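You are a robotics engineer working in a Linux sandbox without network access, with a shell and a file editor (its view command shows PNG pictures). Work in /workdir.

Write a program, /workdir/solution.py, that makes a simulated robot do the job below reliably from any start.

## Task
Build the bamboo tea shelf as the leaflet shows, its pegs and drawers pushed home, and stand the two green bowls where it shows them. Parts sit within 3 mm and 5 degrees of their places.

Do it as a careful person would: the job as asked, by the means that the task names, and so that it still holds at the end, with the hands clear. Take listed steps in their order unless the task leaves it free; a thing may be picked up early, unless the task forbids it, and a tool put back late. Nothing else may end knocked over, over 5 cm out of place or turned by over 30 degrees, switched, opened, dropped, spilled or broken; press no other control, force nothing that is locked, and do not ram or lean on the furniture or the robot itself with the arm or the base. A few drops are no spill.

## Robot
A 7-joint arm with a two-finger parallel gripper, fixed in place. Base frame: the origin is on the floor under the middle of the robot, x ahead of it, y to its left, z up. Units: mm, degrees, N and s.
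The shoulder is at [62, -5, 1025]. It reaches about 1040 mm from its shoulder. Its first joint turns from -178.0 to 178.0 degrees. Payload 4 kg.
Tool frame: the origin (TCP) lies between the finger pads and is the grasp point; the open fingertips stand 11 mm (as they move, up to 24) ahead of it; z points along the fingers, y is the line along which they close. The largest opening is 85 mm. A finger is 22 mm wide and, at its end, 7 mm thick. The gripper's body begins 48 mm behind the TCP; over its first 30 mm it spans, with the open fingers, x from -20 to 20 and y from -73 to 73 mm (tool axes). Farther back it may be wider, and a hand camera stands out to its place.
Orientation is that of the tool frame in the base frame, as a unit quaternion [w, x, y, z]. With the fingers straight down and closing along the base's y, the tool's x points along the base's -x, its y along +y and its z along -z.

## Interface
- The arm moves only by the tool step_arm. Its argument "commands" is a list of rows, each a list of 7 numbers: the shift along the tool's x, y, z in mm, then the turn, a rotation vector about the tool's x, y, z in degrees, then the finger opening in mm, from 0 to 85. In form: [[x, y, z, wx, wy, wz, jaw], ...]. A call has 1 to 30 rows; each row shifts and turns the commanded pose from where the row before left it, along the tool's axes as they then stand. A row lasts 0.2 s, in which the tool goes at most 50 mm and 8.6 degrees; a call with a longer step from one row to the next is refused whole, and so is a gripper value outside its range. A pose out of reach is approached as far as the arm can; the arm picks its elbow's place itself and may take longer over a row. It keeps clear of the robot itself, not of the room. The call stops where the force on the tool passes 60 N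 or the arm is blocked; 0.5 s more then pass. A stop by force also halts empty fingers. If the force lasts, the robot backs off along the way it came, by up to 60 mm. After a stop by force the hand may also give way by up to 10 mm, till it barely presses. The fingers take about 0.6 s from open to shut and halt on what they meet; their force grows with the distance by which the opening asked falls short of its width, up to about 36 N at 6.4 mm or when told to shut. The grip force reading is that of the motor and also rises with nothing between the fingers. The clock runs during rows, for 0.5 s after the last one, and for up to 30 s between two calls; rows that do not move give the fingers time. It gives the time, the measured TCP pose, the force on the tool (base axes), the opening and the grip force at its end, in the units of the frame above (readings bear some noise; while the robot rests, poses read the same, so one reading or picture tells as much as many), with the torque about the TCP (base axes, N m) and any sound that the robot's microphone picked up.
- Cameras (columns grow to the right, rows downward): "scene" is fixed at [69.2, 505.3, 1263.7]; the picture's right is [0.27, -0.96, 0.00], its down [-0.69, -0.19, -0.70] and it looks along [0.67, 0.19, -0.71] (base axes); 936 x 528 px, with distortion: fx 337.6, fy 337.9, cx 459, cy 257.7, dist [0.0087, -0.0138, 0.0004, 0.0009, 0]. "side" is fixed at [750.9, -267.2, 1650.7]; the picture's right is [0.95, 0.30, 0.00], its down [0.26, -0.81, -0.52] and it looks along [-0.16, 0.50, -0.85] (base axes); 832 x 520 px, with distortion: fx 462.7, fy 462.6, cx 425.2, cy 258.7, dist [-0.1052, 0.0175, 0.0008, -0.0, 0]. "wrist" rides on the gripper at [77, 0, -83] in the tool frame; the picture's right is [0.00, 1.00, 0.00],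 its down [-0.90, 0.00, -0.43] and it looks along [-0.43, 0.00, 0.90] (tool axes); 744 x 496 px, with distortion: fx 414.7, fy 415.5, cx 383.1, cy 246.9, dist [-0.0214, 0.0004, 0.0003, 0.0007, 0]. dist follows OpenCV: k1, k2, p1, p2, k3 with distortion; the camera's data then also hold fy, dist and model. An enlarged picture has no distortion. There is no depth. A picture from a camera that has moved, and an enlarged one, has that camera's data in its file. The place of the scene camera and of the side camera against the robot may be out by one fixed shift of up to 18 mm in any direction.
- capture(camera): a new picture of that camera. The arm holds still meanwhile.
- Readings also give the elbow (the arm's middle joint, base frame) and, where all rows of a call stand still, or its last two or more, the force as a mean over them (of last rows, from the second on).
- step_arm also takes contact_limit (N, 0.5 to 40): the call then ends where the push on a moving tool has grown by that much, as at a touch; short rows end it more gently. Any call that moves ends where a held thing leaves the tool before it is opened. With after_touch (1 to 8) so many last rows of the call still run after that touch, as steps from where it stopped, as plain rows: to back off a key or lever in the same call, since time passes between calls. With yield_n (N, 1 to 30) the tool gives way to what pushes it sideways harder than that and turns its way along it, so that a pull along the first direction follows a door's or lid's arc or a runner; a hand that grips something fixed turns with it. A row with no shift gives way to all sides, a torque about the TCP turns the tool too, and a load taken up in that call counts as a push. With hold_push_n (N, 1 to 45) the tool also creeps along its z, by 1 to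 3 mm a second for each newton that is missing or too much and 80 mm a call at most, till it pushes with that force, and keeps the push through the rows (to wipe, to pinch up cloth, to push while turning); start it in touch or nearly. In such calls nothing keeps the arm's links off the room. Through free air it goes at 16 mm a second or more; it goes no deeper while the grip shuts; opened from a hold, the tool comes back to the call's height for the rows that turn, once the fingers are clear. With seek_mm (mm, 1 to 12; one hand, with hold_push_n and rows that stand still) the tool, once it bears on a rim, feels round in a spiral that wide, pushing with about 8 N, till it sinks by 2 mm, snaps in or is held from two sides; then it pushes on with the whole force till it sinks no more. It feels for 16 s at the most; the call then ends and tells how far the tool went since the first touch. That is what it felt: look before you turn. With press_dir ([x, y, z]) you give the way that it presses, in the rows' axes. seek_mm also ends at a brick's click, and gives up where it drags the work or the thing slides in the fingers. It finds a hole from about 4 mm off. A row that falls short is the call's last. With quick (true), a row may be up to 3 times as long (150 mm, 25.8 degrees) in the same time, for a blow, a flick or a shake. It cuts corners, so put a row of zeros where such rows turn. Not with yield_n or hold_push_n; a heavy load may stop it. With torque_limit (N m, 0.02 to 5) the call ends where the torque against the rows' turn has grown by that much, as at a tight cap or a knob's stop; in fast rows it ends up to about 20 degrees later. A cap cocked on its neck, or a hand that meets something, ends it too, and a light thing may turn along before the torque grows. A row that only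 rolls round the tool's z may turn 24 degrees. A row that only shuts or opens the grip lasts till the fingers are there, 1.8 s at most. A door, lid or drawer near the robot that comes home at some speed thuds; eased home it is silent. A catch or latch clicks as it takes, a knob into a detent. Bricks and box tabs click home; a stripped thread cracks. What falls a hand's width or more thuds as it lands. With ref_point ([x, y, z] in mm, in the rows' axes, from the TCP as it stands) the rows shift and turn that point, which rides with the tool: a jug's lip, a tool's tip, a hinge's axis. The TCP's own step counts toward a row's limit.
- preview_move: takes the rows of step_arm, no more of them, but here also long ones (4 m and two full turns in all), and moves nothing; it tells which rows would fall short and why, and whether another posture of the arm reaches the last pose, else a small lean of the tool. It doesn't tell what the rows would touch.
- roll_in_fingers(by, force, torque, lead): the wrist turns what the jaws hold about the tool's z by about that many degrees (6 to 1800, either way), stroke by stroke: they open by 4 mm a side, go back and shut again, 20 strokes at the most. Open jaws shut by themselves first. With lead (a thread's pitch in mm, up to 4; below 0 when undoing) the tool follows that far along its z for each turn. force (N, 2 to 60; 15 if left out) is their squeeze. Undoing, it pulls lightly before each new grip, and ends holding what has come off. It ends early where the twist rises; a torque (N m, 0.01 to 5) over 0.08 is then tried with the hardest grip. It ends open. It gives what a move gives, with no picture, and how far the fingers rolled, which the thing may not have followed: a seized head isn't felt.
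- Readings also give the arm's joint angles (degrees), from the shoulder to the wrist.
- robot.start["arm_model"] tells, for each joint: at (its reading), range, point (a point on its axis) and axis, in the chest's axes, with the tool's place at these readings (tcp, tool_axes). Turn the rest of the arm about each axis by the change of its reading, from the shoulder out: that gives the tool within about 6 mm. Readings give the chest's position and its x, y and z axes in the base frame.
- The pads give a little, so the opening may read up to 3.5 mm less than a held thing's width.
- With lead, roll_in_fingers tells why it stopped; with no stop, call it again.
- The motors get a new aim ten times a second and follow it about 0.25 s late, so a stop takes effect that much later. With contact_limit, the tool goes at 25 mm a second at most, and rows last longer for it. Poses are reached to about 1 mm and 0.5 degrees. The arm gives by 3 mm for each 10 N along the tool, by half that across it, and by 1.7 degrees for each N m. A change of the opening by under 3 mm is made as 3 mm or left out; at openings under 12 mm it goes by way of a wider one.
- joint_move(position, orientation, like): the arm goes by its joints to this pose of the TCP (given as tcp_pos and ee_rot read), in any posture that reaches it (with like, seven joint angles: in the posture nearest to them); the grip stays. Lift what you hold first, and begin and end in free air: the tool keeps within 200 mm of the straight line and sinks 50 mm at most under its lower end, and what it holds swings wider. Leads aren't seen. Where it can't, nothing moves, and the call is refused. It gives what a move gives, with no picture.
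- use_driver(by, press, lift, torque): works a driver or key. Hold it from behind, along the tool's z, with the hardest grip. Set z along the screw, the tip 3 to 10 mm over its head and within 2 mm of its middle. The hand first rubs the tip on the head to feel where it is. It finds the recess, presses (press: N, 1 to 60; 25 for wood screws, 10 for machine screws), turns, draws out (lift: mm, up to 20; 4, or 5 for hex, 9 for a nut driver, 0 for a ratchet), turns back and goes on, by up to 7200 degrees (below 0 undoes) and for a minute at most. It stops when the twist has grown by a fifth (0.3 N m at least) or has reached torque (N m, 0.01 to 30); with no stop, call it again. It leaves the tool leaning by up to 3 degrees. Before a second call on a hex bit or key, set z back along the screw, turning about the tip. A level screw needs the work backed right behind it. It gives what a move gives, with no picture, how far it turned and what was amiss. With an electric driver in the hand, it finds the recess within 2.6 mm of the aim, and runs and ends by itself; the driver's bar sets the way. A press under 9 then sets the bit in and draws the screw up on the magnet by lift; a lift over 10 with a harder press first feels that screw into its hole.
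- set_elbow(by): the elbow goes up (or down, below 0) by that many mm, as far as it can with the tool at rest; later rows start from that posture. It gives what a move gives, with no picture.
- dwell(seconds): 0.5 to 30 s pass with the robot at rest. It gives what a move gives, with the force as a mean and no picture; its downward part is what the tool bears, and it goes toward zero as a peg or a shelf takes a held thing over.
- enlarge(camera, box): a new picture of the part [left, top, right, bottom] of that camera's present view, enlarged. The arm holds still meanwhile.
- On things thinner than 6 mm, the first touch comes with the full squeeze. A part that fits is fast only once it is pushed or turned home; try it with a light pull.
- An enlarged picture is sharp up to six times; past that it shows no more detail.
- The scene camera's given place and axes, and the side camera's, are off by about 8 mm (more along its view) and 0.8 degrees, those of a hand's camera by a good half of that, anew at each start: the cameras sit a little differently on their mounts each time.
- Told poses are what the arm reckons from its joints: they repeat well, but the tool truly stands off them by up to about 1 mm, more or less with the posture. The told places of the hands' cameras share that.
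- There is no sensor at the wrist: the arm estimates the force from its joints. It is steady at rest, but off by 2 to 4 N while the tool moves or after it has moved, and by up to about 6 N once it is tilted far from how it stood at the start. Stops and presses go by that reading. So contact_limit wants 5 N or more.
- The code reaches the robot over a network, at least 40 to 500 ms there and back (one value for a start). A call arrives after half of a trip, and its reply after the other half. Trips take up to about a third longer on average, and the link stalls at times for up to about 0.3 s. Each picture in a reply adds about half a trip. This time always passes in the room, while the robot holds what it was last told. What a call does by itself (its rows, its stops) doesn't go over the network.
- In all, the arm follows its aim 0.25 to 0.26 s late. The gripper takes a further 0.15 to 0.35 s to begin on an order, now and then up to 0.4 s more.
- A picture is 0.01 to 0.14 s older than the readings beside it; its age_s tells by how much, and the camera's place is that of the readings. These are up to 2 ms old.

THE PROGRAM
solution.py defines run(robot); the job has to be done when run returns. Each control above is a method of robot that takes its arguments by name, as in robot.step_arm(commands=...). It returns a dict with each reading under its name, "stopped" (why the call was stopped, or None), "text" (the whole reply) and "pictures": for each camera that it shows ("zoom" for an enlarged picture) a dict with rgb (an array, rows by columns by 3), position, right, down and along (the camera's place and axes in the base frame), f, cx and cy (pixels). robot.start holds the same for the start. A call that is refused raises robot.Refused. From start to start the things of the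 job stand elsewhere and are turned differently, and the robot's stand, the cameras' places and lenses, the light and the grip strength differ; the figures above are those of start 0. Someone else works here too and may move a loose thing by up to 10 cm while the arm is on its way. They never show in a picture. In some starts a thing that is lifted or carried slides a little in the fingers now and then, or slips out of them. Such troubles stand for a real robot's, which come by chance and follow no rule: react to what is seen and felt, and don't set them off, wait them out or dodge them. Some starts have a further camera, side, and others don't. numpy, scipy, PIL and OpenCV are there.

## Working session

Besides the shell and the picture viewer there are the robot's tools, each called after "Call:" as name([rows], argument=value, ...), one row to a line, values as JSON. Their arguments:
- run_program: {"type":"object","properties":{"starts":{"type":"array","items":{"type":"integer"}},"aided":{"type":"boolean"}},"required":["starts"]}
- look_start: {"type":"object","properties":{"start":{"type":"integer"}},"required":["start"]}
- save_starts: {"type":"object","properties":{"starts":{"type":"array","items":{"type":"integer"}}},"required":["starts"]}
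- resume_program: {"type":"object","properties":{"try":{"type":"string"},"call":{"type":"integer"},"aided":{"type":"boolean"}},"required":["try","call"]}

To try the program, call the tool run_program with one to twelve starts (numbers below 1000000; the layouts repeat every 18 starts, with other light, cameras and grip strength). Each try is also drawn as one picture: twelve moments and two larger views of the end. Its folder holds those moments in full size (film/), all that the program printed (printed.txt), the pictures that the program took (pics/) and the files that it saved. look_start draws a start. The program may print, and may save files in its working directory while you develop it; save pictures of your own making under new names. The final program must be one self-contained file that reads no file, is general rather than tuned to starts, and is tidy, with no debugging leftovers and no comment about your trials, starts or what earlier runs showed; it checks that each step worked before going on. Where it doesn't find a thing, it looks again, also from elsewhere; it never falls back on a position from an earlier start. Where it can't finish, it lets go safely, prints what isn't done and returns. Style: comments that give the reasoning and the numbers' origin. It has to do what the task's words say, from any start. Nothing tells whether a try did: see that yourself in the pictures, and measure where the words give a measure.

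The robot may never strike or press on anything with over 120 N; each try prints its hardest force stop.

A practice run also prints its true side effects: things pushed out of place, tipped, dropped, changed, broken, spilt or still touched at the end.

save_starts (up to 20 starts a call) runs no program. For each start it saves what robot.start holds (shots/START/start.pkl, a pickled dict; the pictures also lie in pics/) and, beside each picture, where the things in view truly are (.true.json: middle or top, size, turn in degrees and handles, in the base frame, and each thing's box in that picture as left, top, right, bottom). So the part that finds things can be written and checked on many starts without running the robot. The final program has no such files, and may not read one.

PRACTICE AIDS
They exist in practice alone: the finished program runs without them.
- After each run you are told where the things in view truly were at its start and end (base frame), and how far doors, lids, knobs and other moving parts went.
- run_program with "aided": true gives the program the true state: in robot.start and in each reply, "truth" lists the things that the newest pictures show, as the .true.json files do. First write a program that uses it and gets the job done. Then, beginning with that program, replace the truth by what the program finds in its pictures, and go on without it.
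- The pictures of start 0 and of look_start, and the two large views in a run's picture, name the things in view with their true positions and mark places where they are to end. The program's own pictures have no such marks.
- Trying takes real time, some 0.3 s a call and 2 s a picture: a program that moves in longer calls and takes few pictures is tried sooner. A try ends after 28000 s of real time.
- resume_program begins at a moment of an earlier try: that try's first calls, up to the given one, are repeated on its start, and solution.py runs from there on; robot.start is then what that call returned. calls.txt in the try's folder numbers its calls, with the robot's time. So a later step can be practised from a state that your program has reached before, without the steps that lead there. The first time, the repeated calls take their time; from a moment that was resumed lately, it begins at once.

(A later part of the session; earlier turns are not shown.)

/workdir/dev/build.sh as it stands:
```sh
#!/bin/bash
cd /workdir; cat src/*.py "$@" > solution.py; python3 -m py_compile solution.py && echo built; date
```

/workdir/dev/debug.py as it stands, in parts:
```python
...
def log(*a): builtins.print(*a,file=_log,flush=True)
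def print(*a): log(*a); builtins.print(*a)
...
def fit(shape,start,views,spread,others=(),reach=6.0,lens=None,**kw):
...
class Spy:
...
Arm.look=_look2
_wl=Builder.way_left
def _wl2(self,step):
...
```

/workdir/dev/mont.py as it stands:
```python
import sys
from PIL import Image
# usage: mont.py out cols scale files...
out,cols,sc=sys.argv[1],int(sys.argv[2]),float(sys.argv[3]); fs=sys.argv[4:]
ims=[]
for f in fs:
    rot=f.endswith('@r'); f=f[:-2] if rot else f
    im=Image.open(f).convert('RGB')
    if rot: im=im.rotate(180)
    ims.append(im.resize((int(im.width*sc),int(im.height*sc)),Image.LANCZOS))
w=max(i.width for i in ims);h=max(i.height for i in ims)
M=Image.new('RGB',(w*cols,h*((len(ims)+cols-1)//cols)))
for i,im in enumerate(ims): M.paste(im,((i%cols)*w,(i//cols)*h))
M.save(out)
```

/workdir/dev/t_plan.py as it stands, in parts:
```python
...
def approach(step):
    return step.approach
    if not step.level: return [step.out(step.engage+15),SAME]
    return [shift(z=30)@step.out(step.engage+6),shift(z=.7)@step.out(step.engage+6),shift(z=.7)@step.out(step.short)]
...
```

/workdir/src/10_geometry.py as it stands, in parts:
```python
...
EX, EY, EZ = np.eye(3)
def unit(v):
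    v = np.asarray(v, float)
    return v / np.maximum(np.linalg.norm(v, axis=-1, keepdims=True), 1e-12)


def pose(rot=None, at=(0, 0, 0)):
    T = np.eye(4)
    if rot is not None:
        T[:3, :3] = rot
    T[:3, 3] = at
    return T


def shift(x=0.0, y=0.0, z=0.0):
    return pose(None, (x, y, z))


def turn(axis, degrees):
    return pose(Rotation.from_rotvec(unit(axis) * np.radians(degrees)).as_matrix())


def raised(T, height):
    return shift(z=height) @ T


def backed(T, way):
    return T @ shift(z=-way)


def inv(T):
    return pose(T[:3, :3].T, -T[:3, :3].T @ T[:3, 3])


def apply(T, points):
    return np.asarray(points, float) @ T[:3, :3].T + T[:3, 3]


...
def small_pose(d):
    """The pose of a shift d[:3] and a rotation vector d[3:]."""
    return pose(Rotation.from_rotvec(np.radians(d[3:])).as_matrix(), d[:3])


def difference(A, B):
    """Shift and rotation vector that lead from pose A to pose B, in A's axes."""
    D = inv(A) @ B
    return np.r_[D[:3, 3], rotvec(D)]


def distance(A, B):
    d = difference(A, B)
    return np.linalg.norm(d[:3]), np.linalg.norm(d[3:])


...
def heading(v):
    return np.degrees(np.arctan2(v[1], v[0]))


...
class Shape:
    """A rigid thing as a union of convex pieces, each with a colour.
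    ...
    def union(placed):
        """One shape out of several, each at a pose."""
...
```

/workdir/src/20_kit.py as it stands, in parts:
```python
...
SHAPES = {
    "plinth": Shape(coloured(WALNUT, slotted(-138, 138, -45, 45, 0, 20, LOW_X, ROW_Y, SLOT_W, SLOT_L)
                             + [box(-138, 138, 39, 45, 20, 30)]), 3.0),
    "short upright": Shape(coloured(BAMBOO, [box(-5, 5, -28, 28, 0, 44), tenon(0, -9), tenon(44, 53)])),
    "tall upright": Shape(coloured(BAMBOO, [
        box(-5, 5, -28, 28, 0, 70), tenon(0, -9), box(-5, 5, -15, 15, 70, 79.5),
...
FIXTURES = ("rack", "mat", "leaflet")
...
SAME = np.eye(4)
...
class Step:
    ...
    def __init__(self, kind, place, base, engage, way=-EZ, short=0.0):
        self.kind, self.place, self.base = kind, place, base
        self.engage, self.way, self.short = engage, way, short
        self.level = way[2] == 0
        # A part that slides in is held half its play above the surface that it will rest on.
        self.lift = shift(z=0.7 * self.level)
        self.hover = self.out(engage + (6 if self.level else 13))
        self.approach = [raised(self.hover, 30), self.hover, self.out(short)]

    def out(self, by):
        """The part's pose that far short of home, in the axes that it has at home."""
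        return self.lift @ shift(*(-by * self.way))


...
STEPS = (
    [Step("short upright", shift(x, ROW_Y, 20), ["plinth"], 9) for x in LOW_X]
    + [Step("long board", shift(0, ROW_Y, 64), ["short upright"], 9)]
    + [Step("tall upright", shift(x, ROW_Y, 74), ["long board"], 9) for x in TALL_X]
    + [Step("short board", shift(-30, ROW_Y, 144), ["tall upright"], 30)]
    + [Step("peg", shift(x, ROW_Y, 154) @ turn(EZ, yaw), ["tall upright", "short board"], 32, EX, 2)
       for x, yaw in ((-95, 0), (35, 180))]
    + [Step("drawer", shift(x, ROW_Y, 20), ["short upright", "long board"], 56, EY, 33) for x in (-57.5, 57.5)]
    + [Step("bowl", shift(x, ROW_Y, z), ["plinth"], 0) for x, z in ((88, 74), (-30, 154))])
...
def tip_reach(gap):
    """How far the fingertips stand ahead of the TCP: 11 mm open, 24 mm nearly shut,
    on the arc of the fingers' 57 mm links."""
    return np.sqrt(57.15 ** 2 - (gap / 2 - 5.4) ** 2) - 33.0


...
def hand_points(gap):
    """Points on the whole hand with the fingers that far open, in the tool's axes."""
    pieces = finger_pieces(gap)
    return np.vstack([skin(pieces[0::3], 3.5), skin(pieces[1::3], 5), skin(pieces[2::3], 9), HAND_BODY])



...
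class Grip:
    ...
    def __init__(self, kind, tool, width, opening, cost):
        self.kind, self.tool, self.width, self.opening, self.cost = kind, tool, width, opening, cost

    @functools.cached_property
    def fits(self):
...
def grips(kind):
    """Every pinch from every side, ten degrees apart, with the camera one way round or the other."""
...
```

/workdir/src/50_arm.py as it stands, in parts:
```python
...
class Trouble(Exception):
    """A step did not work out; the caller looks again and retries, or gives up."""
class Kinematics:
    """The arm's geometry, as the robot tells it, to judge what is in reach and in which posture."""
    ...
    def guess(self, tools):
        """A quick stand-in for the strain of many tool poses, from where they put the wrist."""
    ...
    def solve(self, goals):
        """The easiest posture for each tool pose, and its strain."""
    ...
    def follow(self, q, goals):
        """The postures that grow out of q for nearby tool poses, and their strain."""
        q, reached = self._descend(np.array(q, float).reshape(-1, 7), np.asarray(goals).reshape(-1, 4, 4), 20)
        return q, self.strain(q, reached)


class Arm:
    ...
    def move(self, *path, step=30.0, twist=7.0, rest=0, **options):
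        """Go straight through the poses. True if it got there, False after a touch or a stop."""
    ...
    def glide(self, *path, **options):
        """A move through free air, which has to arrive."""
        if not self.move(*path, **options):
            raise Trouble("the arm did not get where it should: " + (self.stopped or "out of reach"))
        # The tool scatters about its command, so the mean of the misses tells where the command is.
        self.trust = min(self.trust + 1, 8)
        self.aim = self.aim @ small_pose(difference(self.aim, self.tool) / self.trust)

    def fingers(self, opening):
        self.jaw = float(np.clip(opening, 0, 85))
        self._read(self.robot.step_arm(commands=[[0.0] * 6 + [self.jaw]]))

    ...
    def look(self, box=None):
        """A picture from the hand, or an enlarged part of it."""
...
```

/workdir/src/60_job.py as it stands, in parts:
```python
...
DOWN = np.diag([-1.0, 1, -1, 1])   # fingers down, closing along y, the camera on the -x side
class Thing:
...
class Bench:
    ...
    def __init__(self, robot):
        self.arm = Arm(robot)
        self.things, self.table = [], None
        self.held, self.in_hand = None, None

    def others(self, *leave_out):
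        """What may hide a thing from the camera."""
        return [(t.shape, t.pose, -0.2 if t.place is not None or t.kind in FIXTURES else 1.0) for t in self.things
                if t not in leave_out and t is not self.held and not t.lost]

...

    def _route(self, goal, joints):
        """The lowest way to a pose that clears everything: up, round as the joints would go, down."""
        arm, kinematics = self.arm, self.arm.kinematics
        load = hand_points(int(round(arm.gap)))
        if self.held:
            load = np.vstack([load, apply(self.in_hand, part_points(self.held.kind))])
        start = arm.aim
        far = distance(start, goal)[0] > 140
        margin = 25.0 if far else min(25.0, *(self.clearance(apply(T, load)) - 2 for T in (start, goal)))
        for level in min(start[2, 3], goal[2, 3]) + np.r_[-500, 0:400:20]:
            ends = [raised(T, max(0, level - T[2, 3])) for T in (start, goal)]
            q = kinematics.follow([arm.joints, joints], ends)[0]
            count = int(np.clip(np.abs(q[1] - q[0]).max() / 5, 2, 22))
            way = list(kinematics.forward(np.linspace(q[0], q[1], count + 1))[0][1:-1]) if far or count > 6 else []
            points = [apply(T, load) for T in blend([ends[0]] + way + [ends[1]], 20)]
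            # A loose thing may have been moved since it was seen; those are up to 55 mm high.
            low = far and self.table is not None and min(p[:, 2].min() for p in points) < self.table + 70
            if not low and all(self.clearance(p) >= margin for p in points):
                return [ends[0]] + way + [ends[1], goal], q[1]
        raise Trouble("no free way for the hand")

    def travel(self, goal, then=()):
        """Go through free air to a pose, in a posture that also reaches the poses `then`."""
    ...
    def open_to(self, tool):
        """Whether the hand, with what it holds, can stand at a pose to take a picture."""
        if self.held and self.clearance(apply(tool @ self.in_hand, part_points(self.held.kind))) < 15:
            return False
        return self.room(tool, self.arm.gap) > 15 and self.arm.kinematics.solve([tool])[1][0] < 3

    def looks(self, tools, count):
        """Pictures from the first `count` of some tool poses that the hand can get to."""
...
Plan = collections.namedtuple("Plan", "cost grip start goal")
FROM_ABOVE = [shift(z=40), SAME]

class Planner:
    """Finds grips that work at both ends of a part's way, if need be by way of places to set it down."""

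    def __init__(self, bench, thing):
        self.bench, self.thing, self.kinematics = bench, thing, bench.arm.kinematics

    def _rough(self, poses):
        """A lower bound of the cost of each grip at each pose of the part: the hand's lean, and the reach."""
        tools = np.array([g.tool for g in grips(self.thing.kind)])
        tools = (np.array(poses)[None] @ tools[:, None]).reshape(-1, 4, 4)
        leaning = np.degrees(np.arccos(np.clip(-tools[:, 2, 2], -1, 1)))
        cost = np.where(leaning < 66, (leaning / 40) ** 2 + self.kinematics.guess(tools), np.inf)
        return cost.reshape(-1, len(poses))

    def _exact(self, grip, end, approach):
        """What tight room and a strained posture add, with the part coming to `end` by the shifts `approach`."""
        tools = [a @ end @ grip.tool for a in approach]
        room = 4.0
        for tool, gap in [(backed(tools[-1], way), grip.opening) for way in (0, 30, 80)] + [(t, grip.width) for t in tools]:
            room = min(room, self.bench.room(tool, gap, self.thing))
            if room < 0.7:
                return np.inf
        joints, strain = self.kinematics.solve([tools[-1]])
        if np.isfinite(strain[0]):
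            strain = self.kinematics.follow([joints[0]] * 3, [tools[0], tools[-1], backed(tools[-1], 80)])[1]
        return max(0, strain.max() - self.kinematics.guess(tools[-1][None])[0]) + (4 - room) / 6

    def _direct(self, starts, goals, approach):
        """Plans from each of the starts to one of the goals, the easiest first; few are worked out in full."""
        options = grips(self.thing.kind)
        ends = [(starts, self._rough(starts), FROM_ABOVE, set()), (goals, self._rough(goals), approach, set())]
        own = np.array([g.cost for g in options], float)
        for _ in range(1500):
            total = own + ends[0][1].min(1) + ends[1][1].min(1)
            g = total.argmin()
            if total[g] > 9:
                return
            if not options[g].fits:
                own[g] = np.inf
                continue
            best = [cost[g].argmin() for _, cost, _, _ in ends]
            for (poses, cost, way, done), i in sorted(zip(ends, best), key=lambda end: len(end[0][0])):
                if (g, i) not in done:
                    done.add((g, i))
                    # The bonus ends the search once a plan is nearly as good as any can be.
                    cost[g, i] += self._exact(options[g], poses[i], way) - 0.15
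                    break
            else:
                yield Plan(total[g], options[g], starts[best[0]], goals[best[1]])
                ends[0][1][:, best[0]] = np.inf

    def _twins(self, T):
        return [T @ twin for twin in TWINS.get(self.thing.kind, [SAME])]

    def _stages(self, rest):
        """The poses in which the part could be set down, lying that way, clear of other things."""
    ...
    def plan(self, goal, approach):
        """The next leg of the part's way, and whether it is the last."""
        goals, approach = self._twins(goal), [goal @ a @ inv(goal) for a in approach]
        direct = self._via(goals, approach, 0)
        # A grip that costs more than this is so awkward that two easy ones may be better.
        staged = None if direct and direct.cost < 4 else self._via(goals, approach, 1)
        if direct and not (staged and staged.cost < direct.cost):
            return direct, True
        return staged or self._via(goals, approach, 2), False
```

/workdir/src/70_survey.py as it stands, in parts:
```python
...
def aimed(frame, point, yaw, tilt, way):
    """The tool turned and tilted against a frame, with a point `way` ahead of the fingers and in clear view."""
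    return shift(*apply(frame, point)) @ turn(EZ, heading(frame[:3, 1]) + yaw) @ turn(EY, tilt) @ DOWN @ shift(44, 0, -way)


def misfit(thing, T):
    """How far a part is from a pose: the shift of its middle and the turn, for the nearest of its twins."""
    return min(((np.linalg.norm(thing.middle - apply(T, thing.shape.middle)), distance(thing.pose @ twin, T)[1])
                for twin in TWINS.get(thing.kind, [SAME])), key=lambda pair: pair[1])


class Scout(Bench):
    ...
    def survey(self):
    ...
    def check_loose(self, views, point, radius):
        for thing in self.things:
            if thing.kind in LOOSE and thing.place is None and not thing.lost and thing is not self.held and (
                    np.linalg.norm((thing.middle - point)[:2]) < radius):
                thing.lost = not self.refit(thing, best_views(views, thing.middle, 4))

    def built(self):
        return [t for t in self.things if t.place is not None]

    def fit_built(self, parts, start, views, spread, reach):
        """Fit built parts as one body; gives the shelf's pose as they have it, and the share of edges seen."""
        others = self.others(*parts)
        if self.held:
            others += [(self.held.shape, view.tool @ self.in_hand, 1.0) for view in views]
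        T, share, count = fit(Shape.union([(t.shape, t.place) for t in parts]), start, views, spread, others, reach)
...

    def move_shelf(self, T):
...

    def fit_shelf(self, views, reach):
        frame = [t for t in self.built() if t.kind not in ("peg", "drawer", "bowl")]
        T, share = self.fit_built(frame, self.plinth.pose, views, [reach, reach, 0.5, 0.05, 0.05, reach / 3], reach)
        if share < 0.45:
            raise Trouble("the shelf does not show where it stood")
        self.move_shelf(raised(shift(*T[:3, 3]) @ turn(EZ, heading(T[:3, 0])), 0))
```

```bash
cd /workdir; python3 - <<'E'
p='src/20_kit.py'; s=open(p).read()
s=s.replace('56, EY, 33) for x','56, EY, 40) for x')
s=s.replace('''        self.lift = shift(z=0.7 * self.level)
''','''        self.lift = shift(z=0.7 * self.level)
''')
open(p,'w').write(s)

p='src/60_job.py'; s=open(p).read()
a=s.index('class Planner:')
s=s[:a]+'''class Planner:
    """Finds grips that work at both ends of a part's way, if need be by way of places to set it down."""

    def __init__(self, bench, thing):
        self.bench, self.thing, self.kinematics = bench, thing, bench.arm.kinematics

    def _rough(self, poses, approach):
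        """A lower bound of the cost of each grip at each pose of the part."""
        tools = np.array([g.tool for g in grips(self.thing.kind)])
        tools = ((approach[-1] @ np.array(poses))[None] @ tools[:, None]).reshape(-1, 4, 4)
        cost = self.bench.awkward(tools)
        # A part that slides in sideways wants the camera ahead of the fingers, where it sees the opening.
        way = unit(approach[-1][:2, 3] - approach[-2][:2, 3])
        if np.linalg.norm(approach[-1][:2, 3] - approach[-2][:2, 3]) > 1:
            cost += 1.5 * (1 - unit(tools[:, :2, 0]) @ way)
        return cost.reshape(-1, len(poses))

    def _exact(self, grip, end, approach):
        """What tight room and a strained posture add, with the part coming to `end` by the shifts `approach`."""
        tools = [a @ end @ grip.tool for a in approach]
        stations = [(t, grip.width) for t in tools] + [(backed(tools[-1], way), grip.opening) for way in (0, 30, 80)]
        return self.bench.tight(tools[-1], stations, self.thing)

    def _direct(self, starts, goals, approach):
        """Plans from each of the starts to one of the goals, the easiest first; few are worked out in full."""
        options = grips(self.thing.kind)
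        ends = [(poses, self._rough(poses, way), way, set()) for poses, way in ((starts, FROM_ABOVE), (goals, approach))]
        own = np.array([g.cost for g in options], float)
        for _ in range(1500):
            total = own + ends[0][1].min(1) + ends[1][1].min(1)
            g = total.argmin()
            if total[g] > 10:
                return
            if not options[g].fits:
                own[g] = np.inf
                continue
            best = [cost[g].argmin() for _, cost, _, _ in ends]
            for (poses, cost, way, done), i in sorted(zip(ends, best), key=lambda end: len(end[0][0])):
                if (g, i) not in done:
                    done.add((g, i))
                    # The bonus ends the search once a plan is nearly as good as any can be.
                    cost[g, i] += self._exact(options[g], poses[i], way) - 0.15
                    break
            else:
                yield Plan(total[g], options[g], starts[best[0]], goals[best[1]])
                ends[0][1][:, best[0]] = np.inf

'''+s[s.index('    def _twins(self, T):'):]
s=s.replace('''        # A grip that costs more than this is so awkward that two easy ones may be better.
        staged = None if direct and direct.cost < 4 else''','''        # A grip that costs more than this is so awkward that two easy ones may be better.
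        staged = None if direct and direct.cost < 3 else''')
s=s.replace('''    def _route(self, goal, joints):''','''    def awkward(self, tools):
        """A quick cost of tool poses: their lean, their reach, and whether one like them has failed before."""
        leaning = np.degrees(np.arccos(np.clip(-tools[:, 2, 2], -1, 1)))
        cost = np.where(leaning < 66, (leaning / 40) ** 2 + self.arm.kinematics.guess(tools), np.inf)
        for T in self.failed:
            cost += 1.5 * (np.linalg.norm(tools[:, :3, 3] - T[:3, 3], axis=1) < 40) * (
                np.einsum("nij,ij->n", tools[:, :3, :3], T[:3, :3]) > 2.9)
        return cost

    def tight(self, tool, stations, *leave_out):
        """What little room and a strained posture add to that, at a pose and the (pose, opening) round it."""
        kinematics, room = self.arm.kinematics, 4.0
        for T, gap in stations:
            room = min(room, self.room(T, gap, *leave_out))
            if room < 0.7:
                return np.inf
        joints, strain = kinematics.solve([tool])
        if np.isfinite(strain[0]):
            strain = kinematics.follow([joints[0]] * len(stations), [T for T, _ in stations])[1]
        return max(0, strain.max() - kinematics.guess(tool[None])[0]) + (4 - room) / 6

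    def _route(self, goal, joints):''')
s=s.replace('''        self.held, self.in_hand = None, None
''','''        self.held, self.grip, self.in_hand = None, None, None
        self.failed = []       # poses of the tool at which something went wrong
''')
open(p,'w').write(s)

p='src/70_survey.py'; s=open(p).read()
s=s.replace("self.move_shelf(raised(shift(*T[:3, 3]) @ turn(EZ, heading(T[:3, 0])), 0))","self.move_shelf(shift(*T[:3, 3]) @ turn(EZ, heading(T[:3, 0])))")
s=s.replace('''def misfit(thing, T):''','''def misfit(thing, T):''')
open(p,'w').write(s)
E
cat > src/80_build.py <<'E'


# ------------------------------------------------------------------ building

# The slots leave 0.5 mm a side, and the arm scatters by as much, so a tenon may need a few tries. These are
# the shifts across its thickness and along its width, where chamfers help.
PECKS = [(0, 0), (0.6, 0), (-0.6, 0), (0, 0), (1.1, 0), (-1.1, 0), (0.3, 1), (-0.3, -1), (1.7, 0), (-1.7, 0),
         (0.8, -1.5), (-0.8, 1.5)]
# Likewise up and sideways for what slides in.
PROBES = [(0, 0), (0.8, 0), (-0.8, 0), (1.6, 0), (0.4, 1.3), (0.4, -1.3), (-1.5, 0), (2.4, 0)]


class Builder(Scout):
    """Takes the parts and builds them in, checking each by the hand's camera."""

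    # -------------------------------------------------------------- taking and letting go

    def pick(self, thing, plan):
        """Look at a part from two sides, then take it. False if it lies too differently for the plan."""
        arm, grip = self.arm, plan.grip
        twin = inv(thing.pose) @ plan.start
        tool = self.working = plan.start @ grip.tool
        arm.jaw = 85.0
        views = self.looks([backed(tool, 110) @ shift(*side) for side in ((0, 100), (0, -100), (-70, 0), (70, 0))], 1)
        self.travel(backed(tool, 80), [tool])
        views.append(arm.look())
        self.check_loose(views, thing.middle, 140)
        if any(t.lost for t in self.things):
            self.working = None
            raise Trouble(f"the {thing.kind}, or something next to it, is not where it was")
        if thing.kind == "bowl":
            # Nothing shows how a bowl is turned about its own axis, so that stays as planned.
            thing.pose = thing.pose @ turn(EZ, difference(thing.pose @ twin, plan.start)[5])
        self.source = thing.pose @ twin
        tool = self.source @ grip.tool
        if min(self.room(tool, grip.opening, thing), self.room(tool, grip.width, thing)) < 0.3:
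            return False
        arm.jaw = grip.opening
        arm.glide(backed(tool, 60), backed(tool, 40), rest=1)
        if not arm.move(tool, step=5, contact_limit=8):
            if distance(arm.tool, tool)[0] > 3:
                raise Trouble(f"the fingers met something on the way to the {thing.kind}")
            arm.move(backed(arm.aim, 1))
        arm.fingers(0)
        if not grip.width - 4 < arm.gap < grip.width + 3:
            arm.fingers(grip.opening)
            raise Trouble(f"the fingers did not close on the {thing.kind}")
        # Closing, the pads centre the part and turn it square with them.
        off = difference(arm.tool, tool) * (1, 0, 1, 0, 1, 0)
        self.held, self.grip, self.in_hand = thing, grip, small_pose(off) @ inv(grip.tool)
        arm.glide(raised(arm.aim, 15), step=4)
        arm.glide(raised(arm.aim, 35), step=12)
        return True

    def fit_held(self, view, reach):
        """Between the pads a part can only slide, and turn about the line along which they close;
        a round one turns other ways too."""
        pads = shift(z=tip_reach(self.grip.width) - 8)
        shape = Shape.union([(self.held.shape, inv(pads) @ self.in_hand)])
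        loose = 3 if self.grip.round else 1
        T, share, _ = fit(shape, view.tool @ pads, [view], [reach, 0.7, reach, loose, 2 * reach, loose], self.others(), reach)
        if share >= 0.5:
            self.in_hand = inv(view.tool) @ T @ inv(pads) @ self.in_hand
        return share >= 0.5

    def look_holding(self):
        """A picture, from which the part's pose in the fingers is found anew: it may have slid."""
        view = self.arm.look()
        if not self.fit_held(view, 4) and not self.fit_held(view, 12):
            raise Trouble(f"the {self.held.kind} does not show in the fingers as it should")
        return view

    def carrying(self, T):
        """The tool's pose that puts the held part at T."""
        return T @ inv(self.in_hand)

    def let_go(self):
        arm, thing = self.arm, self.held
        thing.pose = arm.tool @ self.in_hand
        arm.fingers(self.grip.opening)
        self.held = None
        arm.glide(backed(arm.aim, 25), step=8)
        arm.glide(backed(arm.aim, 55), rest=1)

    def set_down(self, goal):
        """Stand the held part on a free spot."""
        self.working = self.carrying(goal)
        self.travel(raised(self.working, 35), [self.working])
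        self.fit_held(self.arm.look(), 5)
        self.arm.move(raised(self.carrying(goal), 12), raised(self.carrying(goal), -6), step=3, contact_limit=6)
        self.let_go()

    def fetch(self, step):
        """Take a part for a step, with a grip that lets it be built in."""
        goal = self.plinth.pose @ step.place
        for _ in range(6):
            loose = [t for t in self.things if t.kind == step.kind and t.place is None and not t.lost]
            plans = [(t, *Planner(self, t).plan(goal, step.approach)) for t in loose]
            plans = [p for p in plans if p[1]]
            if not plans:
                raise Trouble(f"no {step.kind} can be taken")
            thing, plan, last = min(plans, key=lambda p: p[1].cost)
            if self.pick(thing, plan):
                if last:
                    # From here on the part's axes are those that it will have in the shelf.
                    twin = inv(plan.goal) @ goal
                    self.in_hand, self.source = self.in_hand @ twin, self.source @ twin
                    return
                self.set_down(plan.goal)
        raise Trouble(f"no {step.kind} could be taken")

    # -------------------------------------------------------------- putting in

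    def home(self, step, views):
        """Where the part has to go, as the pictures show the parts that take it."""
        base = [t for t in self.built() if t.kind in step.base]
        # Under a light push the upper frame rocks along the shelf, by up to 10 mm.
        rocked = np.array([0, 4, 8]) * step.place[0, 0] if step.kind == "peg" else [0]
        fits = [self.fit_built(base, self.plinth.pose @ shift(x), views, [0.7 + (len(rocked) > 1), 0.7, 0.3, 0.05, 0.05, 0.3], 2.5)
                for x in rocked]
        return max(fits, key=lambda f: f[1])[0] @ step.place

    def place(self, step):
        arm, thing = self.arm, self.held
        home = self.plinth.pose @ step.place
        self.working = self.carrying(home @ step.out(step.short))
        # From higher up and to the side, the held part does not hide its place.
        views = []
        for side in ((0, -60, 75), (0, 40, 75), (0, 0, 75)):
            tool = shift(*self.plinth.pose[:3, :3] @ side) @ self.carrying(home @ step.hover)
            if not views and self.open_to(tool):
                self.travel(tool)
                views = [self.look_holding()]
                self.fit_shelf(views, 6)
        home = self.plinth.pose @ step.place
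        self.travel(raised(self.carrying(home @ step.hover), 30), [self.carrying(home @ step.out(step.short))])
        self.look_holding()
        if not arm.move(raised(self.carrying(home @ step.hover), 2 * step.level), step=5, rest=1, contact_limit=7):
            raise Trouble(f"the {thing.kind} met something on the way to its place")
        if not (self.slide_in if step.level else self.lower_in)(step, views):
            raise Trouble(f"the {thing.kind} does not go in")
        self.let_go()
        thing.place = step.place

    def against_home(self, step):
        """The held part's pose in the axes of its home, by a new picture of both."""
        view = self.look_holding()
        self.fit_shelf([view], 5 if step.level else 1.5)
        return inv(self.home(step, [view])) @ view.tool @ self.in_hand

    def lower_in(self, step, views):
        arm, shape = self.arm, self.held.shape
        for count, nudge in enumerate(PECKS):
            if count % 3 == 0:
                arm.glide(raised(arm.aim, 9 * (count > 0)), rest=1)
                seen = views + [self.look_holding()]
                self.fit_shelf(seen, 2.5)
                home = self.home(step, seen)
            aim = home @ shift(*nudge)
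            arm.glide(self.carrying(aim @ step.out(step.engage + 4)), step=4)
            arm.move(self.carrying(aim @ step.out(-3)), step=2, contact_limit=6)
            height = difference(home, arm.tool @ self.in_hand)[2]
            if height < 4.5:
                if step.engage:
                    # 3 mm of the arm's give are about 10 N.
                    arm.move(raised(arm.aim, -3), step=1, rest=1)
                    arm.move(raised(arm.aim, 3), step=1.5, rest=1)
                # A board that rests on a tenon with one end sinks at the fingers all the same.
                if apply(self.against_home(step), shape.corners)[:, 2].max() < shape.hi[2] + 4.5:
                    return True
                height -= 8
            arm.glide(raised(arm.aim, max(3, step.engage + 4 - height)), step=3)
        return False

    def slide_in(self, step, views):
        """The shelf would move before the arm feels it, so a picture has to show that the part has entered."""
        arm = self.arm
        for up, aside in PROBES:
            seen = views + [self.look_holding()]
            self.fit_shelf(seen, 3)
            aim = self.home(step, seen) @ shift(*(up * EZ + aside * np.cross(EZ, step.way)))
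            before, inside = aim @ step.out(step.engage + 5), aim @ step.out(step.engage - 7)
            path = [inside]
            if step.kind == "drawer":
                # One corner goes in first, 3 mm clear of its upright, and is then brought up against
                # that, which leaves the other corner all the play.
                skew = shift(51.5, 28) @ turn(EZ, 5) @ shift(-51.5, -28)
                before, path = before @ shift(-3) @ skew, [inside @ shift(-3) @ skew, inside @ shift(1) @ skew, inside @ shift(1), inside]
            arm.move(self.carrying(before), step=2, rest=1, contact_limit=6)
            arm.move(*map(self.carrying, path), step=1.5, twist=1, rest=1, contact_limit=7)
            if -self.against_home(step)[:3, 3] @ step.way < step.engage - 4:
                arm.move(self.carrying(aim @ step.out(step.short)), step=2, rest=1, contact_limit=8)
                if -self.against_home(step)[:3, 3] @ step.way < step.engage - 10:
                    return True
            arm.glide(arm.aim @ self.in_hand @ shift(*step.way * (-5 - step.engage - difference(aim, arm.aim @ self.in_hand)[:3] @ step.way)) @ inv(self.in_hand), step=3)
            arm.glide(raised(arm.aim, 2), rest=1)
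            views = []
        return False

    # -------------------------------------------------------------- checking and pushing home

    def look_at(self, step):
        """Two pictures of a part's place, from in front of the shelf and from two sides."""
        point = apply(step.place, SHAPES[step.kind].middle)
        front = point + (0, -60 - 30 * (step.kind == "drawer"), 0)
        self.arm.jaw = 85.0
        return self.looks([aimed(self.plinth.pose, at, yaw, tilt, way) for way in (130, 190) for at, yaw, tilt in (
            (front, 90, 0), (front, 270, 0), (point, 180, 30), (front, 120, 20), (front, 240, 20), (point, 0, 0))], 2)

    def measure(self, thing, step, views):
        """How far a built part is from home, as a shift and a turn; None if it does not show there."""
        home = self.plinth.pose @ step.place
        starts = [home @ shift(*(-by * step.way)) for by in (np.arange(0, step.engage, 5) if step.level else [0])]
        fits = [fit(thing.shape, T, views, [2, 2, 1, 1.5, 1.5, 2], self.others(thing), 3.5) for T in starts]
        T, share, count = max(fits, key=lambda f: f[1] * f[2] / (f[2] + 10))
        if share < 0.45 and count >= 20:
            return None
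        thing.pose = T
        return difference(home, T)

    def easiest(self, options, *leave_out):
        """Of some (pose, stations) for the tool, the one that is easiest for the arm."""
        costs = self.awkward(np.array([tool for tool, _ in options]))
        costs = [c + self.tight(*option, *leave_out) if c < 6 else np.inf for c, option in zip(costs, options)]
        if not np.isfinite(min(costs)):
            raise Trouble("the hand finds no room to push")
        self.working = options[np.argmin(costs)][0]
        return self.working

    def squeeze_peg(self, peg, step, left):
        """Pinch the peg's head and the tenon together over the shaft; so the frame bears none of the push."""
        arm, opening = self.arm, min(37 + 2 * left, 85)
        options = []
        for yaw, tilt in itertools.product((90, 270), (0, 15, -15, 30, -30)):
            # The head's end and the tenon's far face will be 25 mm apart; the shaft is 8 mm high.
            tips = shift(-2.5, 0, 10.5 + 4 * np.sin(np.radians(abs(tilt)))) @ turn(EZ, yaw) @ turn(EY, tilt) @ DOWN
            tool = self.plinth.pose @ step.place @ backed(tips, tip_reach(25))
            options.append((tool, [(backed(tool, way), opening) for way in (0, 40)]))
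        tool = self.easiest(options)
        arm.jaw = opening
        self.travel(backed(tool, 40), [tool])
        if not arm.move(tool, step=3, contact_limit=6):
            raise Trouble("the fingers met something on the way to the peg")
        for gap in np.arange(opening - 4, 24, -4):
            arm.fingers(gap)
        arm.fingers(0)
        arm.fingers(40)
        arm.glide(backed(tool, 50), step=10)

    def push_drawer(self, drawer, step, left, further):
        """Push the knob with the shut fingers, to where it is when the drawer's front is flush."""
        arm, home = self.arm, self.plinth.pose @ step.place
        options = []
        for tilt, roll in itertools.product(range(10, 60, 10), (0, 90, 180, 270)):
            tool = turn(EX, tilt) @ turn(EZ, roll) @ DOWN
            points = apply(tool, hand_points(0))
            lowest = points[:, 2].min()
            front = points[(np.abs(points[:, 0]) < 7) & (points[:, 2] < lowest + 14)]
            lead = front[front[:, 1].argmax()]
            tool = home @ shift(0, further - 45 - lead[1], 21 - lead[2]) @ tool
            start = shift(*home[:3, 1] * -(left + further + 8)) @ tool
            options.append((tool, [(tool, 0), (start, 0), (raised(start, 50), 0)]))
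        tool = self.easiest(options, drawer)
        start = shift(*home[:3, 1] * -(left + further + 8)) @ tool
        arm.jaw = 0.0
        self.travel(raised(start, 50), [start, tool])
        if not arm.move(start, step=5, contact_limit=7):
            raise Trouble("the fingers met something on the way to the drawer")
        arm.move(tool, step=2, rest=1, contact_limit=10)
        arm.glide(shift(*home[:3, 1] * -25) @ arm.aim, step=6)
        arm.glide(raised(arm.aim, 50))

    def settle(self, thing, step):
        """See that a part is at its place, and push a peg or a drawer till it is home."""
        for pushes in range(4):
            views = self.look_at(step) if step.level else [self.arm.look()]
            self.fit_shelf(views, 5)
            off = self.measure(thing, step, views)
            left = 0.0 if off is None or not step.level else -off[:3] @ step.way
            if off is None or np.linalg.norm(off[:3] + left * step.way) > 2.5 + 0.08 * left or (
                    np.linalg.norm(off[3:5] if thing.kind == "bowl" else off[3:]) > 4 + 0.2 * left):
                thing.place, thing.lost = None, off is None
                raise Trouble(f"the {thing.kind} is not at its place")
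            if not step.level or (left < 1.2 and pushes):
                return
            if thing.kind == "peg":
                self.squeeze_peg(thing, step, max(left, 0))
            else:
                self.push_drawer(thing, step, left, 0.5 + 0.7 * pushes)
        raise Trouble(f"the {thing.kind} does not go home")
E
python3 - <<'E'
p='/workdir/src/20_kit.py'; s=open(p).read()
s=s.replace('''        self.kind, self.tool, self.width, self.opening, self.cost = kind, tool, width, opening, cost
''','''        self.kind, self.tool, self.width, self.opening, self.cost = kind, tool, width, opening, cost
        self.round = kind == "bowl" or (kind, width) == ("drawer", 14)
''')
open(p,'w').write(s)
E
cat > dev/exp4.py <<'E'

def save_state(B,k):
    pickle.dump(dict(kin={k:v for k,v in B.arm.kinematics.__dict__.items()},fix=B.arm.lens.fix,cast=B.arm.lens.cast,table=B.table,aim=B.arm.aim,jaw=B.arm.jaw,things=[(t.kind,t.pose,t.place,t.lost) for t in B.things]),open(f'state{k}.pkl','wb'))
def load_state(robot,path):
    d=pickle.load(open(path,'rb'))
    if not isinstance(d,dict):
        st=pickle.load(open('/workdir/shots/0/start.pkl','rb'))
        d=dict(kin=Kinematics(st).__dict__,fix=d[0],cast=d[1],table=d[2],aim=d[3],jaw=d[4],things=[t+(False,) for t in d[5]])
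    init=Kinematics.__init__; Kinematics.__init__=lambda s,_: s.__dict__.update(d['kin'])
    B=Builder(robot); Kinematics.__init__=init
    B.arm.lens.fix,B.arm.lens.cast,B.table,B.arm.aim,B.arm.jaw=d['fix'],d['cast'],d['table'],d['aim'],d['jaw']
    for kind,T,place,lost in d['things']:
        t=Thing(kind,T); t.lost=lost
        if place is not None: t.place=SAME if kind=='plinth' else next(s.place for s in STEPS if s.kind==kind and np.allclose(s.place,place))
        B.things.append(t)
    B.plinth=B.things[0]
    return B
def run(robot):
    robot=Spy(robot); _quiet[0]=True; t0=_time.time()
    if RESUME: B=load_state(robot,f'/workdir/runs/{RESUME[0]}/state{RESUME[1]}.pkl'); robot.n=RESUME[2]
    else:
        B=Builder(robot); B.survey()
        print('survey',robot.n,round(_time.time()-t0),difference(SAME,B.arm.lens.fix),[t.kind for t in B.things if t.lost or t.kind in FIXTURES])
    _quiet[0]=False
    for k,st in enumerate(STEPS):
        if RESUME and k<RESUME[1]: continue
        log('STEP',k,st.kind,robot.n); save_state(B,k)
        try:
            B.fetch(st); log('  grip',np.round(B.grip.tool[:3,3]),B.grip.width,np.round(B.grip.tool[:3,0],1))
            th=B.held
            if st.kind=='peg': B.arm.look([250,200,520,380])
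            B.place(st); B.settle(th,st)
        except Trouble as e:
            print('TROUBLE',k,e,robot.n); return
E
cat >> dev/debug.py <<'E'
_ms=Builder.measure
def _ms2(self,thing,step,views):
    r=_ms(self,thing,step,views); log('   MEASURE',thing.kind,None if r is None else np.round(r,1)); return r
Builder.measure=_ms2
E
sed -i 's/Builder.way_left/Builder.against_home/g' dev/debug.py
echo "RESUME=('013_start0',7,253)" > dev/resume.py; dev/build.sh dev/debug.py dev/resume.py dev/exp4.py; sed -n 250,256p runs/013_start0/calls.txt | cut -c1-100
```

```text
built
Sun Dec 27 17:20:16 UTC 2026
250 483.7 s capture
251 485.7 s step_arm
252 487.5 s step_arm
253 489.1 s step_arm
254 490.1 s preview_move
255 494.9 s step_arm
256 495.3 s capture
```

Call:
resume_program(try="013_start0", call=253, aided=true)

```text
start 0: the program ran to its end; ended at 714 s after 119 calls; force stops 0; side effects: none; picture: runs/014_start0/film.png
truly, at the start (base frame, mm): shelf plinth middle [503.0, 373.0, 745.0], turned -25.0 degrees; short upright middle [260.0, 571.0, 770.0], turned -45.0 degrees; short upright middle [293.0, 539.0, 770.0], turned -45.0 degrees; short upright middle [325.0, 506.0, 770.0], turned -45.0 degrees; tall upright middle [195.0, 636.0, 793.0], turned -45.0 degrees; tall upright middle [228.0, 604.0, 793.0], turned -45.0 degrees; long shelf board middle [612.0, 185.0, 751.0], turned 47.0 degrees; short shelf board middle [646.0, 93.0, 751.0], turned 47.0 degrees; locking peg middle [172.0, 483.0, 746.0], turned -119.0 degrees; small tea drawer middle [727.0, -20.0, 759.0], turned -15.0 degrees; locking peg middle [239.0, 473.0, 746.0], turned -88.0 degrees; small tea drawer middle [881.0, 172.0, 754.0], turned 137.0 degrees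; celadon tea bowl middle [272.0, 726.0, 754.0], turned -55.0 degrees; celadon tea bowl middle [415.0, 599.0, 754.0], turned 121.0 degrees; second shelf parts board middle [680.0, 123.0, 738.0], turned -43.0 degrees
truly, at the end (base frame, mm): shelf plinth middle [507.0, 372.0, 745.0], turned -25.0 degrees; short upright middle [615.0, 333.0, 772.0], turned -25.0 degrees; short upright middle [512.0, 381.0, 772.0], turned -25.0 degrees; short upright middle [407.0, 430.0, 772.0], turned -25.0 degrees; tall upright middle [538.0, 369.0, 849.0], turned -25.0 degrees; tall upright middle [430.0, 420.0, 849.0], turned -25.0 degrees; long shelf board middle [511.0, 382.0, 799.0], turned -25.0 degrees; short shelf board middle [484.0, 395.0, 879.0], turned -25.0 degrees; locking peg middle [172.0, 483.0, 746.0], turned -119.0 degrees; small tea drawer middle [727.0, -20.0, 759.0], turned -15.0 degrees; locking peg middle [386.0, 558.0, 746.0], turned 11.0 degrees; small tea drawer middle [881.0, 172.0, 754.0], turned 137.0 degrees; celadon tea bowl middle [272.0, 726.0, 754.0], turned -55.0 degrees; celadon tea bowl middle [415.0, 599.0, 754.0], turned 121.0 degrees; first shelf parts board middle [253.0, 564.0, 739.0], turned -45.0 degrees
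TROUBLE 7 the peg is not at its place 372
```

```bash
cd /workdir; cut -c1-140 runs/014_start0/log.txt | grep -v "refit" | awk '/home  at/{h++; if(h%3) next} {print}' | head -90
```

```text
STEP 7 peg 253
  grip [-12.   0.  26.] 16 [ 1. -0.  0.]
   fit003 fit_held  at [350.5 390.2 970.2] moved [ 0.4  0.  -1.1 -0.3 -1.4 -0.3] share 0.93 n 105 pic 268
   fit004 fit_shelf  at [502.7 373.4 730.7] moved [-0.2 -0.7  0.5 -0.1 -0.   0.1] share 0.81 n 238 pic 268
   fit005 fit_held  at [374.3 443.9 920.9] moved [-0.8  0.1  2.7  0.2 -3.   0.2] share 0.91 n 104 pic 271
   fit006 fit_held  at [375.5 443.8 899.1] moved [ 0.1  0.1 -0.2  0.5 -0.1 -0. ] share 0.95 n 106 pic 273
   fit007 fit_shelf  at [502.7 373.4 730.4] moved [-0.   0.  -0.3 -0.1 -0.  -0. ] share 0.82 n 340 pic 273
   fit010 home  at [511.3 369.7 730.2] moved [ 1.4  0.2 -0.2 -0.   0.  -0. ] share 0.59 n 227 pic 273
   fit011 fit_held  at [385.7 439.5 894.8] moved [-1.   0.   1.4  0.2  1.3  0. ] share 0.93 n 68 pic 276
   fit012 fit_shelf  at [502.7 373.7 730.6] moved [-0.1  0.2  0.3  0.  -0.  -0. ] share 0.48 n 138 pic 276
   fit015 home  at [509.2 370.7 730.6] moved [-0.8  0.   0.  -0.  -0.   0. ] share 0.73 n 115 pic 276
   way_left [-32.   -0.1  -0.4   0.1  -1.4  -0. ] F [-1.   0.  -0.2]
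   fit016 fit_held  at [377.8 443.4 899.4] moved [ 1.2 -0.1 -1.6  0.2 -1.5  0.1] share 0.93 n 97 pic 279
   fit017 fit_shelf  at [503.5 373.5 730.3] moved [ 0.8  0.2 -0.4 -0.  -0.   0.1] share 0.89 n 107 pic 279
   fit020 home  at [510.8 370.  730.2] moved [ 0.1 -0.1 -0.   0.   0.  -0.1] share 0.48 n 85 pic 279
   fit021 fit_held  at [385.2 439.9 893.1] moved [-2.4  0.   3.4 -0.1  4.7 -0. ] share 0.97 n 70 pic 282
   fit022 fit_shelf  at [503.1 373.4 730.4] moved [-0.4 -0.3  0.1 -0.   0.  -0.1] share 0.47 n 135 pic 282
   fit025 home  at [509.9 370.3 730.4] moved [-0.5  0.1  0.  -0.  -0.   0.1] share 0.70 n 113 pic 282
   way_left [-32.5   0.1  -0.9  -0.1  -4.9  -0.1] F [-1.6  0.3  0.2]
   fit026 fit_held  at [379.8 442.5 900.7] moved [ 2.6 -0.  -3.2  0.2 -4.7  0. ] share 0.89 n 102 pic 285
   fit027 fit_shelf  at [502.9 373.6 730.2] moved [-0.2  0.1 -0.2 -0.  -0.   0. ] share 0.88 n 108 pic 285
   fit030 home  at [510.8 370.  730.1] moved [ 0.6  0.1 -0.1 -0.  -0.   0. ] share 0.50 n 87 pic 285
   fit031 fit_held  at [385.5 439.8 892.2] moved [-1.6  0.1  2.3  0.   2.8  0.1] share 0.90 n 72 pic 288
   fit032 fit_shelf  at [504.4 372.9 730.3] moved [ 1.6 -0.   0.1 -0.   0.  -0. ] share 0.91 n 129 pic 288
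   fit035 home  at [512.4 369.1 730.2] moved [ 0.8 -0.  -0.1 -0.   0.  -0. ] share 0.56 n 110 pic 288
   way_left [-28.7  -0.2  -2.4  -0.2  -2.7  -0.1] F [-2.3  0.6  0.4]
   fit036 fit_held  at [376.  444.6 894.3] moved [-1.  -0.1  1.2  0.1  2.4  0.2] share 0.93 n 95 pic 291
   fit037 fit_shelf  at [503.4 373.4 730.3] moved [-1.1 -0.  -0.  -0.   0.  -0. ] share 0.90 n 107 pic 291
   fit040 home  at [511.  369.9 730.2] moved [ 0.3  0.1 -0.1 -0.  -0.   0. ] share 0.52 n 84 pic 291
   fit041 fit_held  at [389.2 438.4 900.7] moved [-0.3  0.   0.4  0.   1.4 -0.2] share 0.86 n 65 pic 294
   fit042 fit_shelf  at [502.9 373.7 730.8] moved [-0.7  0.1  0.5  0.   0.   0.1] share 0.61 n 133 pic 294
   fit045 home  at [509.8 370.5 730.9] moved [-0.3  0.   0.1  0.   0.   0. ] share 0.69 n 135 pic 294
   way_left [-33.3   0.4   1.8   0.1  -1.3  -0. ] F [-2.5  1.5 -0.1]
   fit046 fit_held  at [381.1 442.2 904.9] moved [ 2.6  0.1 -3.   0.3 -5.6 -0.2] share 0.89 n 87 pic 297
   fit047 fit_shelf  at [503.8 373.3 730.2] moved [ 1.1 -0.  -0.6 -0.  -0.  -0. ] share 0.90 n 130 pic 297
   fit050 home  at [512.  369.5 730.1] moved [ 1.   0.1 -0.  -0.  -0.   0.1] share 0.47 n 105 pic 297
   fit051 fit_held  at [386.7 440.8 893.2] moved [-2.   0.   2.8 -0.2  4.4 -0. ] share 0.97 n 67 pic 300
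   fit052 fit_shelf  at [507.3 371.7 730.6] moved [ 3.8  0.1  0.5  0.   0.  -0. ] share 0.74 n 125 pic 300
   fit055 home  at [514.1 368.5 730.6] moved [-0.5 -0.   0.   0.  -0.   0. ] share 0.39 n 114 pic 300
   way_left [-31.8   1.   -2.   -0.2  -4.5   0.3] F [-2.7  1.9  0.7]
   fit056 fit_held  at [382.  443.4 901.8] moved [ 3.4 -0.2 -4.1 -0.5 -5.3  0.1] share 0.91 n 107 pic 303
   fit057 fit_shelf  at [506.6 371.9 730.3] moved [-0.7 -0.2 -0.3 -0.  -0.  -0.1] share 0.55 n 110 pic 303
   fit060 home  at [513.6 368.5 730.3] moved [-0.2 -0.  -0.1 -0.  -0.  -0. ] share 0.60 n 83 pic 303
   fit061 fit_held  at [396.1 433.7 896.1] moved [ 0.5 -0.  -1.2 -0.4 -5.6  0. ] share 0.76 n 106 pic 306
   fit062 fit_shelf  at [507.6 371.4 730.9] moved [ 1.1  0.   0.5 -0.   0.   0.3] share 0.53 n 128 pic 306
   fit065 home  at [514.1 368.4 730.9] moved [-0.7  0.   0.1  0.   0.   0. ] share 0.49 n 135 pic 306
   way_left [-23.6  -0.5   0.1  -0.4   5.7  -0.3] F [-2.1  0.   0.1]
   fit066 fit_held  at [416.9 425.  899.1] moved [ 3.1 -0.7 -3.4 -1.   1.2  0.8] share 0.71 n 90 pic 308
   fit067 fit_shelf  at [507.3 371.5 731.8] moved [-0.2 -0.   0.9 -0.   0.  -0.1] share 0.60 n 107 pic 308
   fit070 home  at [513.7 368.6 731.8] moved [-1.  0.  0. -0. -0.  0.] share 0.60 n 114 pic 308
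   way_left [-1.3 -0.1  4.9 -0.7 -0.6 -1.2] F [-5.1  1.8  2.5]
   fit071 fit_shelf  at [506.5 371.4 730.1] moved [-0.7 -0.4 -1.7 -0.2 -0.1 -0.1] share 0.83 n 1115 pic 318
   fit072 measure peg at [425.1 421.2 883.8] moved [ 0.1  0.6 -0.3 -2.6  1.5 -2.5] share 0.28 n 280 pic 318
   fit073 measure peg at [419.  423.3 884.8] moved [-1.3 -0.1  0.7  0.7 -3.4 -2.3] share 0.42 n 314 pic 318
   fit074 measure peg at [415.5 424.1 887.5] moved [ 0.2 -0.8  3.4  0.6  1.9 -1. ] share 0.39 n 360 pic 318
   fit075 measure peg at [410.  427.7 885.5] moved [-1.3  0.   1.4  1.9 -0.5 -2.1] share 0.52 n 340 pic 318
   fit076 measure peg at [405.7 430.1 884.1] moved [-1.1  0.4  0.  -0.3 -1.8 -1.8] share 0.82 n 369 pic 318
   fit077 measure peg at [405.7 430.1 884.1] moved [ 3.8  0.4  0.1 -0.2 -1.7 -1.9] share 0.80 n 369 pic 318
   fit078 measure peg at [401.2 432.9 883.9] moved [ 3.6  1.1 -0.2  1.8 -0.8 -2.6] share 0.50 n 333 pic 318
   MEASURE peg [-21.2   0.4   0.   -0.3  -1.8  -1.8]
   fit079 fit_shelf  at [506.9 371.3 729.9] moved [ 0.4  0.1 -0.2 -0.2 -0.  -0.1] share 0.84 n 1142 pic 344
   fit080 measure peg at [426.6 421.4 882.1] moved [ 1.   1.2 -1.8  0.8  0.9 -3.1] share 0.23 n 213 pic 344
   fit081 measure peg at [423.2 423.9 882. ] moved [ 1.9  2.  -1.9  1.7  1.9 -2.7] share 0.26 n 242 pic 344
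   fit082 measure peg at [415.4 424.5 887.5] moved [-0.4 -0.7  3.6 -0.6 -0.7 -1.5] share 0.38 n 369 pic 344
   fit083 measure peg at [412.3 427.8 883.2] moved [ 0.4  0.9 -0.7  0.6  0.2  1.3] share 0.46 n 342 pic 344
   fit084 measure peg at [403.7 431.4 883.6] moved [-3.9  0.5 -0.3  0.1  1.1  1.8] share 0.55 n 388 pic 344
   fit085 measure peg at [400.5 433.  883.8] moved [-2.5  0.6 -0.1  0.6 -5.3 -0.6] share 0.90 n 377 pic 344
   fit086 measure peg at [400.5 433.  883.7] moved [ 2.5  0.6 -0.1  0.6 -5.2 -0.5] share 0.88 n 375 pic 344
   MEASURE peg [-27.5   0.6  -0.1   0.6  -5.3  -0.6]
   fit087 fit_shelf  at [506.4 371.5 730.1] moved [-0.5 -0.1  0.2 -0.3 -0.2  0. ] share 0.82 n 1135 pic 372
   fit088 measure peg at [425.4 419.8 881.7] moved [ 1.2 -0.6 -2.4 -0.3  0.4 -0.2] share 0.17 n 222 pic 372
   fit089 measure peg at [419.3 422.7 883.3] moved [-0.5 -0.6 -0.9  0.9 -2.8 -0.7] share 0.13 n 285 pic 372
   fit090 measure peg at [415.5 424.1 885.9] moved [ 0.4 -0.9  1.8  1.1 -3.2 -0.6] share 0.28 n 349 pic 372
   fit091 measure peg at [409.5 425.8 884.9] moved [-0.8 -1.9  0.8  1.4 -0.6  2.6] share 0.27 n 366 pic 372
   fit092 measure peg at [405.4 427.9 886.8] moved [-0.4 -1.7  2.7  1.7  1.5  0.1] share 0.23 n 335 pic 372
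   fit093 measure peg at [400.9 432.1 884.8] moved [-1.1  0.1  0.7 -0.2  1.7 -3.1] share 0.16 n 352 pic 372
   fit094 measure peg at [395.6 433.4 885.2] moved [-1.6 -1.   1.1 -2.6  1.9 -2.7] share 0.20 n 382 pic 372
   MEASURE peg None
TROUBLE 7 the peg is not at its place 372
```

```bash
cd /workdir; R=runs/014_start0; awk '$1>=319 && $1<=338' $R/moves.txt | sed -E 's/ q=.*F=/ F=/; s/ M=\[[^]]*\]//; s/ j=\[.*\]//; s/step_arm //' | cut -c1-130; ls $R/pics | grep zoom; python3 dev/mont.py /tmp/a.png 3 0.8 $R/fits/{006,010,011,076,085}.jpg $(ls $R/pics/*zoom.png | head -1)
```

```text
319 preview_move rows=17 {} t=None p=None F=None M=None gap=None gf=None j=None 
320 rows=17 {} t=608.7 p=[422.5, 422.0, 957.2] F=[-3.2, -0.7, 0.5] gap=79.2 gf=0.1 
321 rows=14 {'contact_limit': 6} t=612.4 p=[422.1, 422.3, 918.4] F=[-1.4, 1.5, 2.0] gap=79.2 gf=0.1 
322 rows=1 {} t=614.1 p=[422.1, 422.2, 918.3] F=[-1.3, 1.6, 1.9] gap=75.1 gf=0.1 
323 rows=1 {} t=615.8 p=[422.0, 422.2, 918.3] F=[-1.4, 1.5, 1.9] gap=71.2 gf=0.0 
324 rows=1 {} t=617.5 p=[422.0, 422.2, 918.3] F=[-1.4, 1.6, 2.0] gap=67.2 gf=0.0 
325 rows=1 {} t=619.2 p=[422.0, 422.2, 918.3] F=[-1.3, 1.5, 1.9] gap=63.1 gf=0.0 
326 rows=1 {} t=620.8 p=[422.0, 422.2, 918.4] F=[-1.6, 1.6, 2.3] gap=59.2 gf=0.2 
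327 rows=1 {} t=622.5 p=[422.0, 422.0, 919.0] F=[-2.5, 1.5, 2.8] gap=55.6 gf=0.4 
328 rows=1 {} t=624.1 p=[421.9, 422.0, 918.6] F=[-2.4, 1.8, 3.6] gap=51.6 gf=0.7 
329 rows=1 {} t=625.5 p=[421.4, 422.2, 919.5] F=[-2.5, 2.1, 3.8] gap=48.0 gf=0.5 
330 rows=1 {} t=626.9 p=[421.4, 422.5, 920.2] F=[-2.3, 1.9, 3.1] gap=44.4 gf=1.3 
331 rows=1 {} t=628.5 p=[421.8, 422.2, 920.5] F=[-2.4, -0.1, 3.9] gap=40.0 gf=1.8 
332 rows=1 {} t=629.8 p=[421.9, 422.8, 920.6] F=[-0.3, -1.0, 2.9] gap=36.4 gf=1.8 
333 rows=1 {} t=631.4 p=[422.3, 422.5, 921.0] F=[-1.8, -1.6, 3.9] gap=31.9 gf=2.1 
334 rows=1 {} t=632.9 p=[422.1, 422.9, 921.2] F=[-1.7, 0.9, 4.1] gap=27.6 gf=2.7 
335 rows=1 {} t=634.5 p=[423.3, 422.6, 921.5] F=[-2.1, 0.6, 6.8] gap=10.0 gf=35.7 
336 rows=1 {} t=636.7 p=[423.4, 422.4, 921.5] F=[-2.1, 0.5, 0.7] gap=40.0 gf=0.0 
337 rows=5 {} t=638.7 p=[422.3, 422.6, 968.4] F=[-1.8, -1.2, 0.6] gap=40.0 gf=0.0 
338 preview_move rows=16 {} t=None p=None F=None M=None gap=None gf=None j=None 
306_zoom.json
306_zoom.png
```

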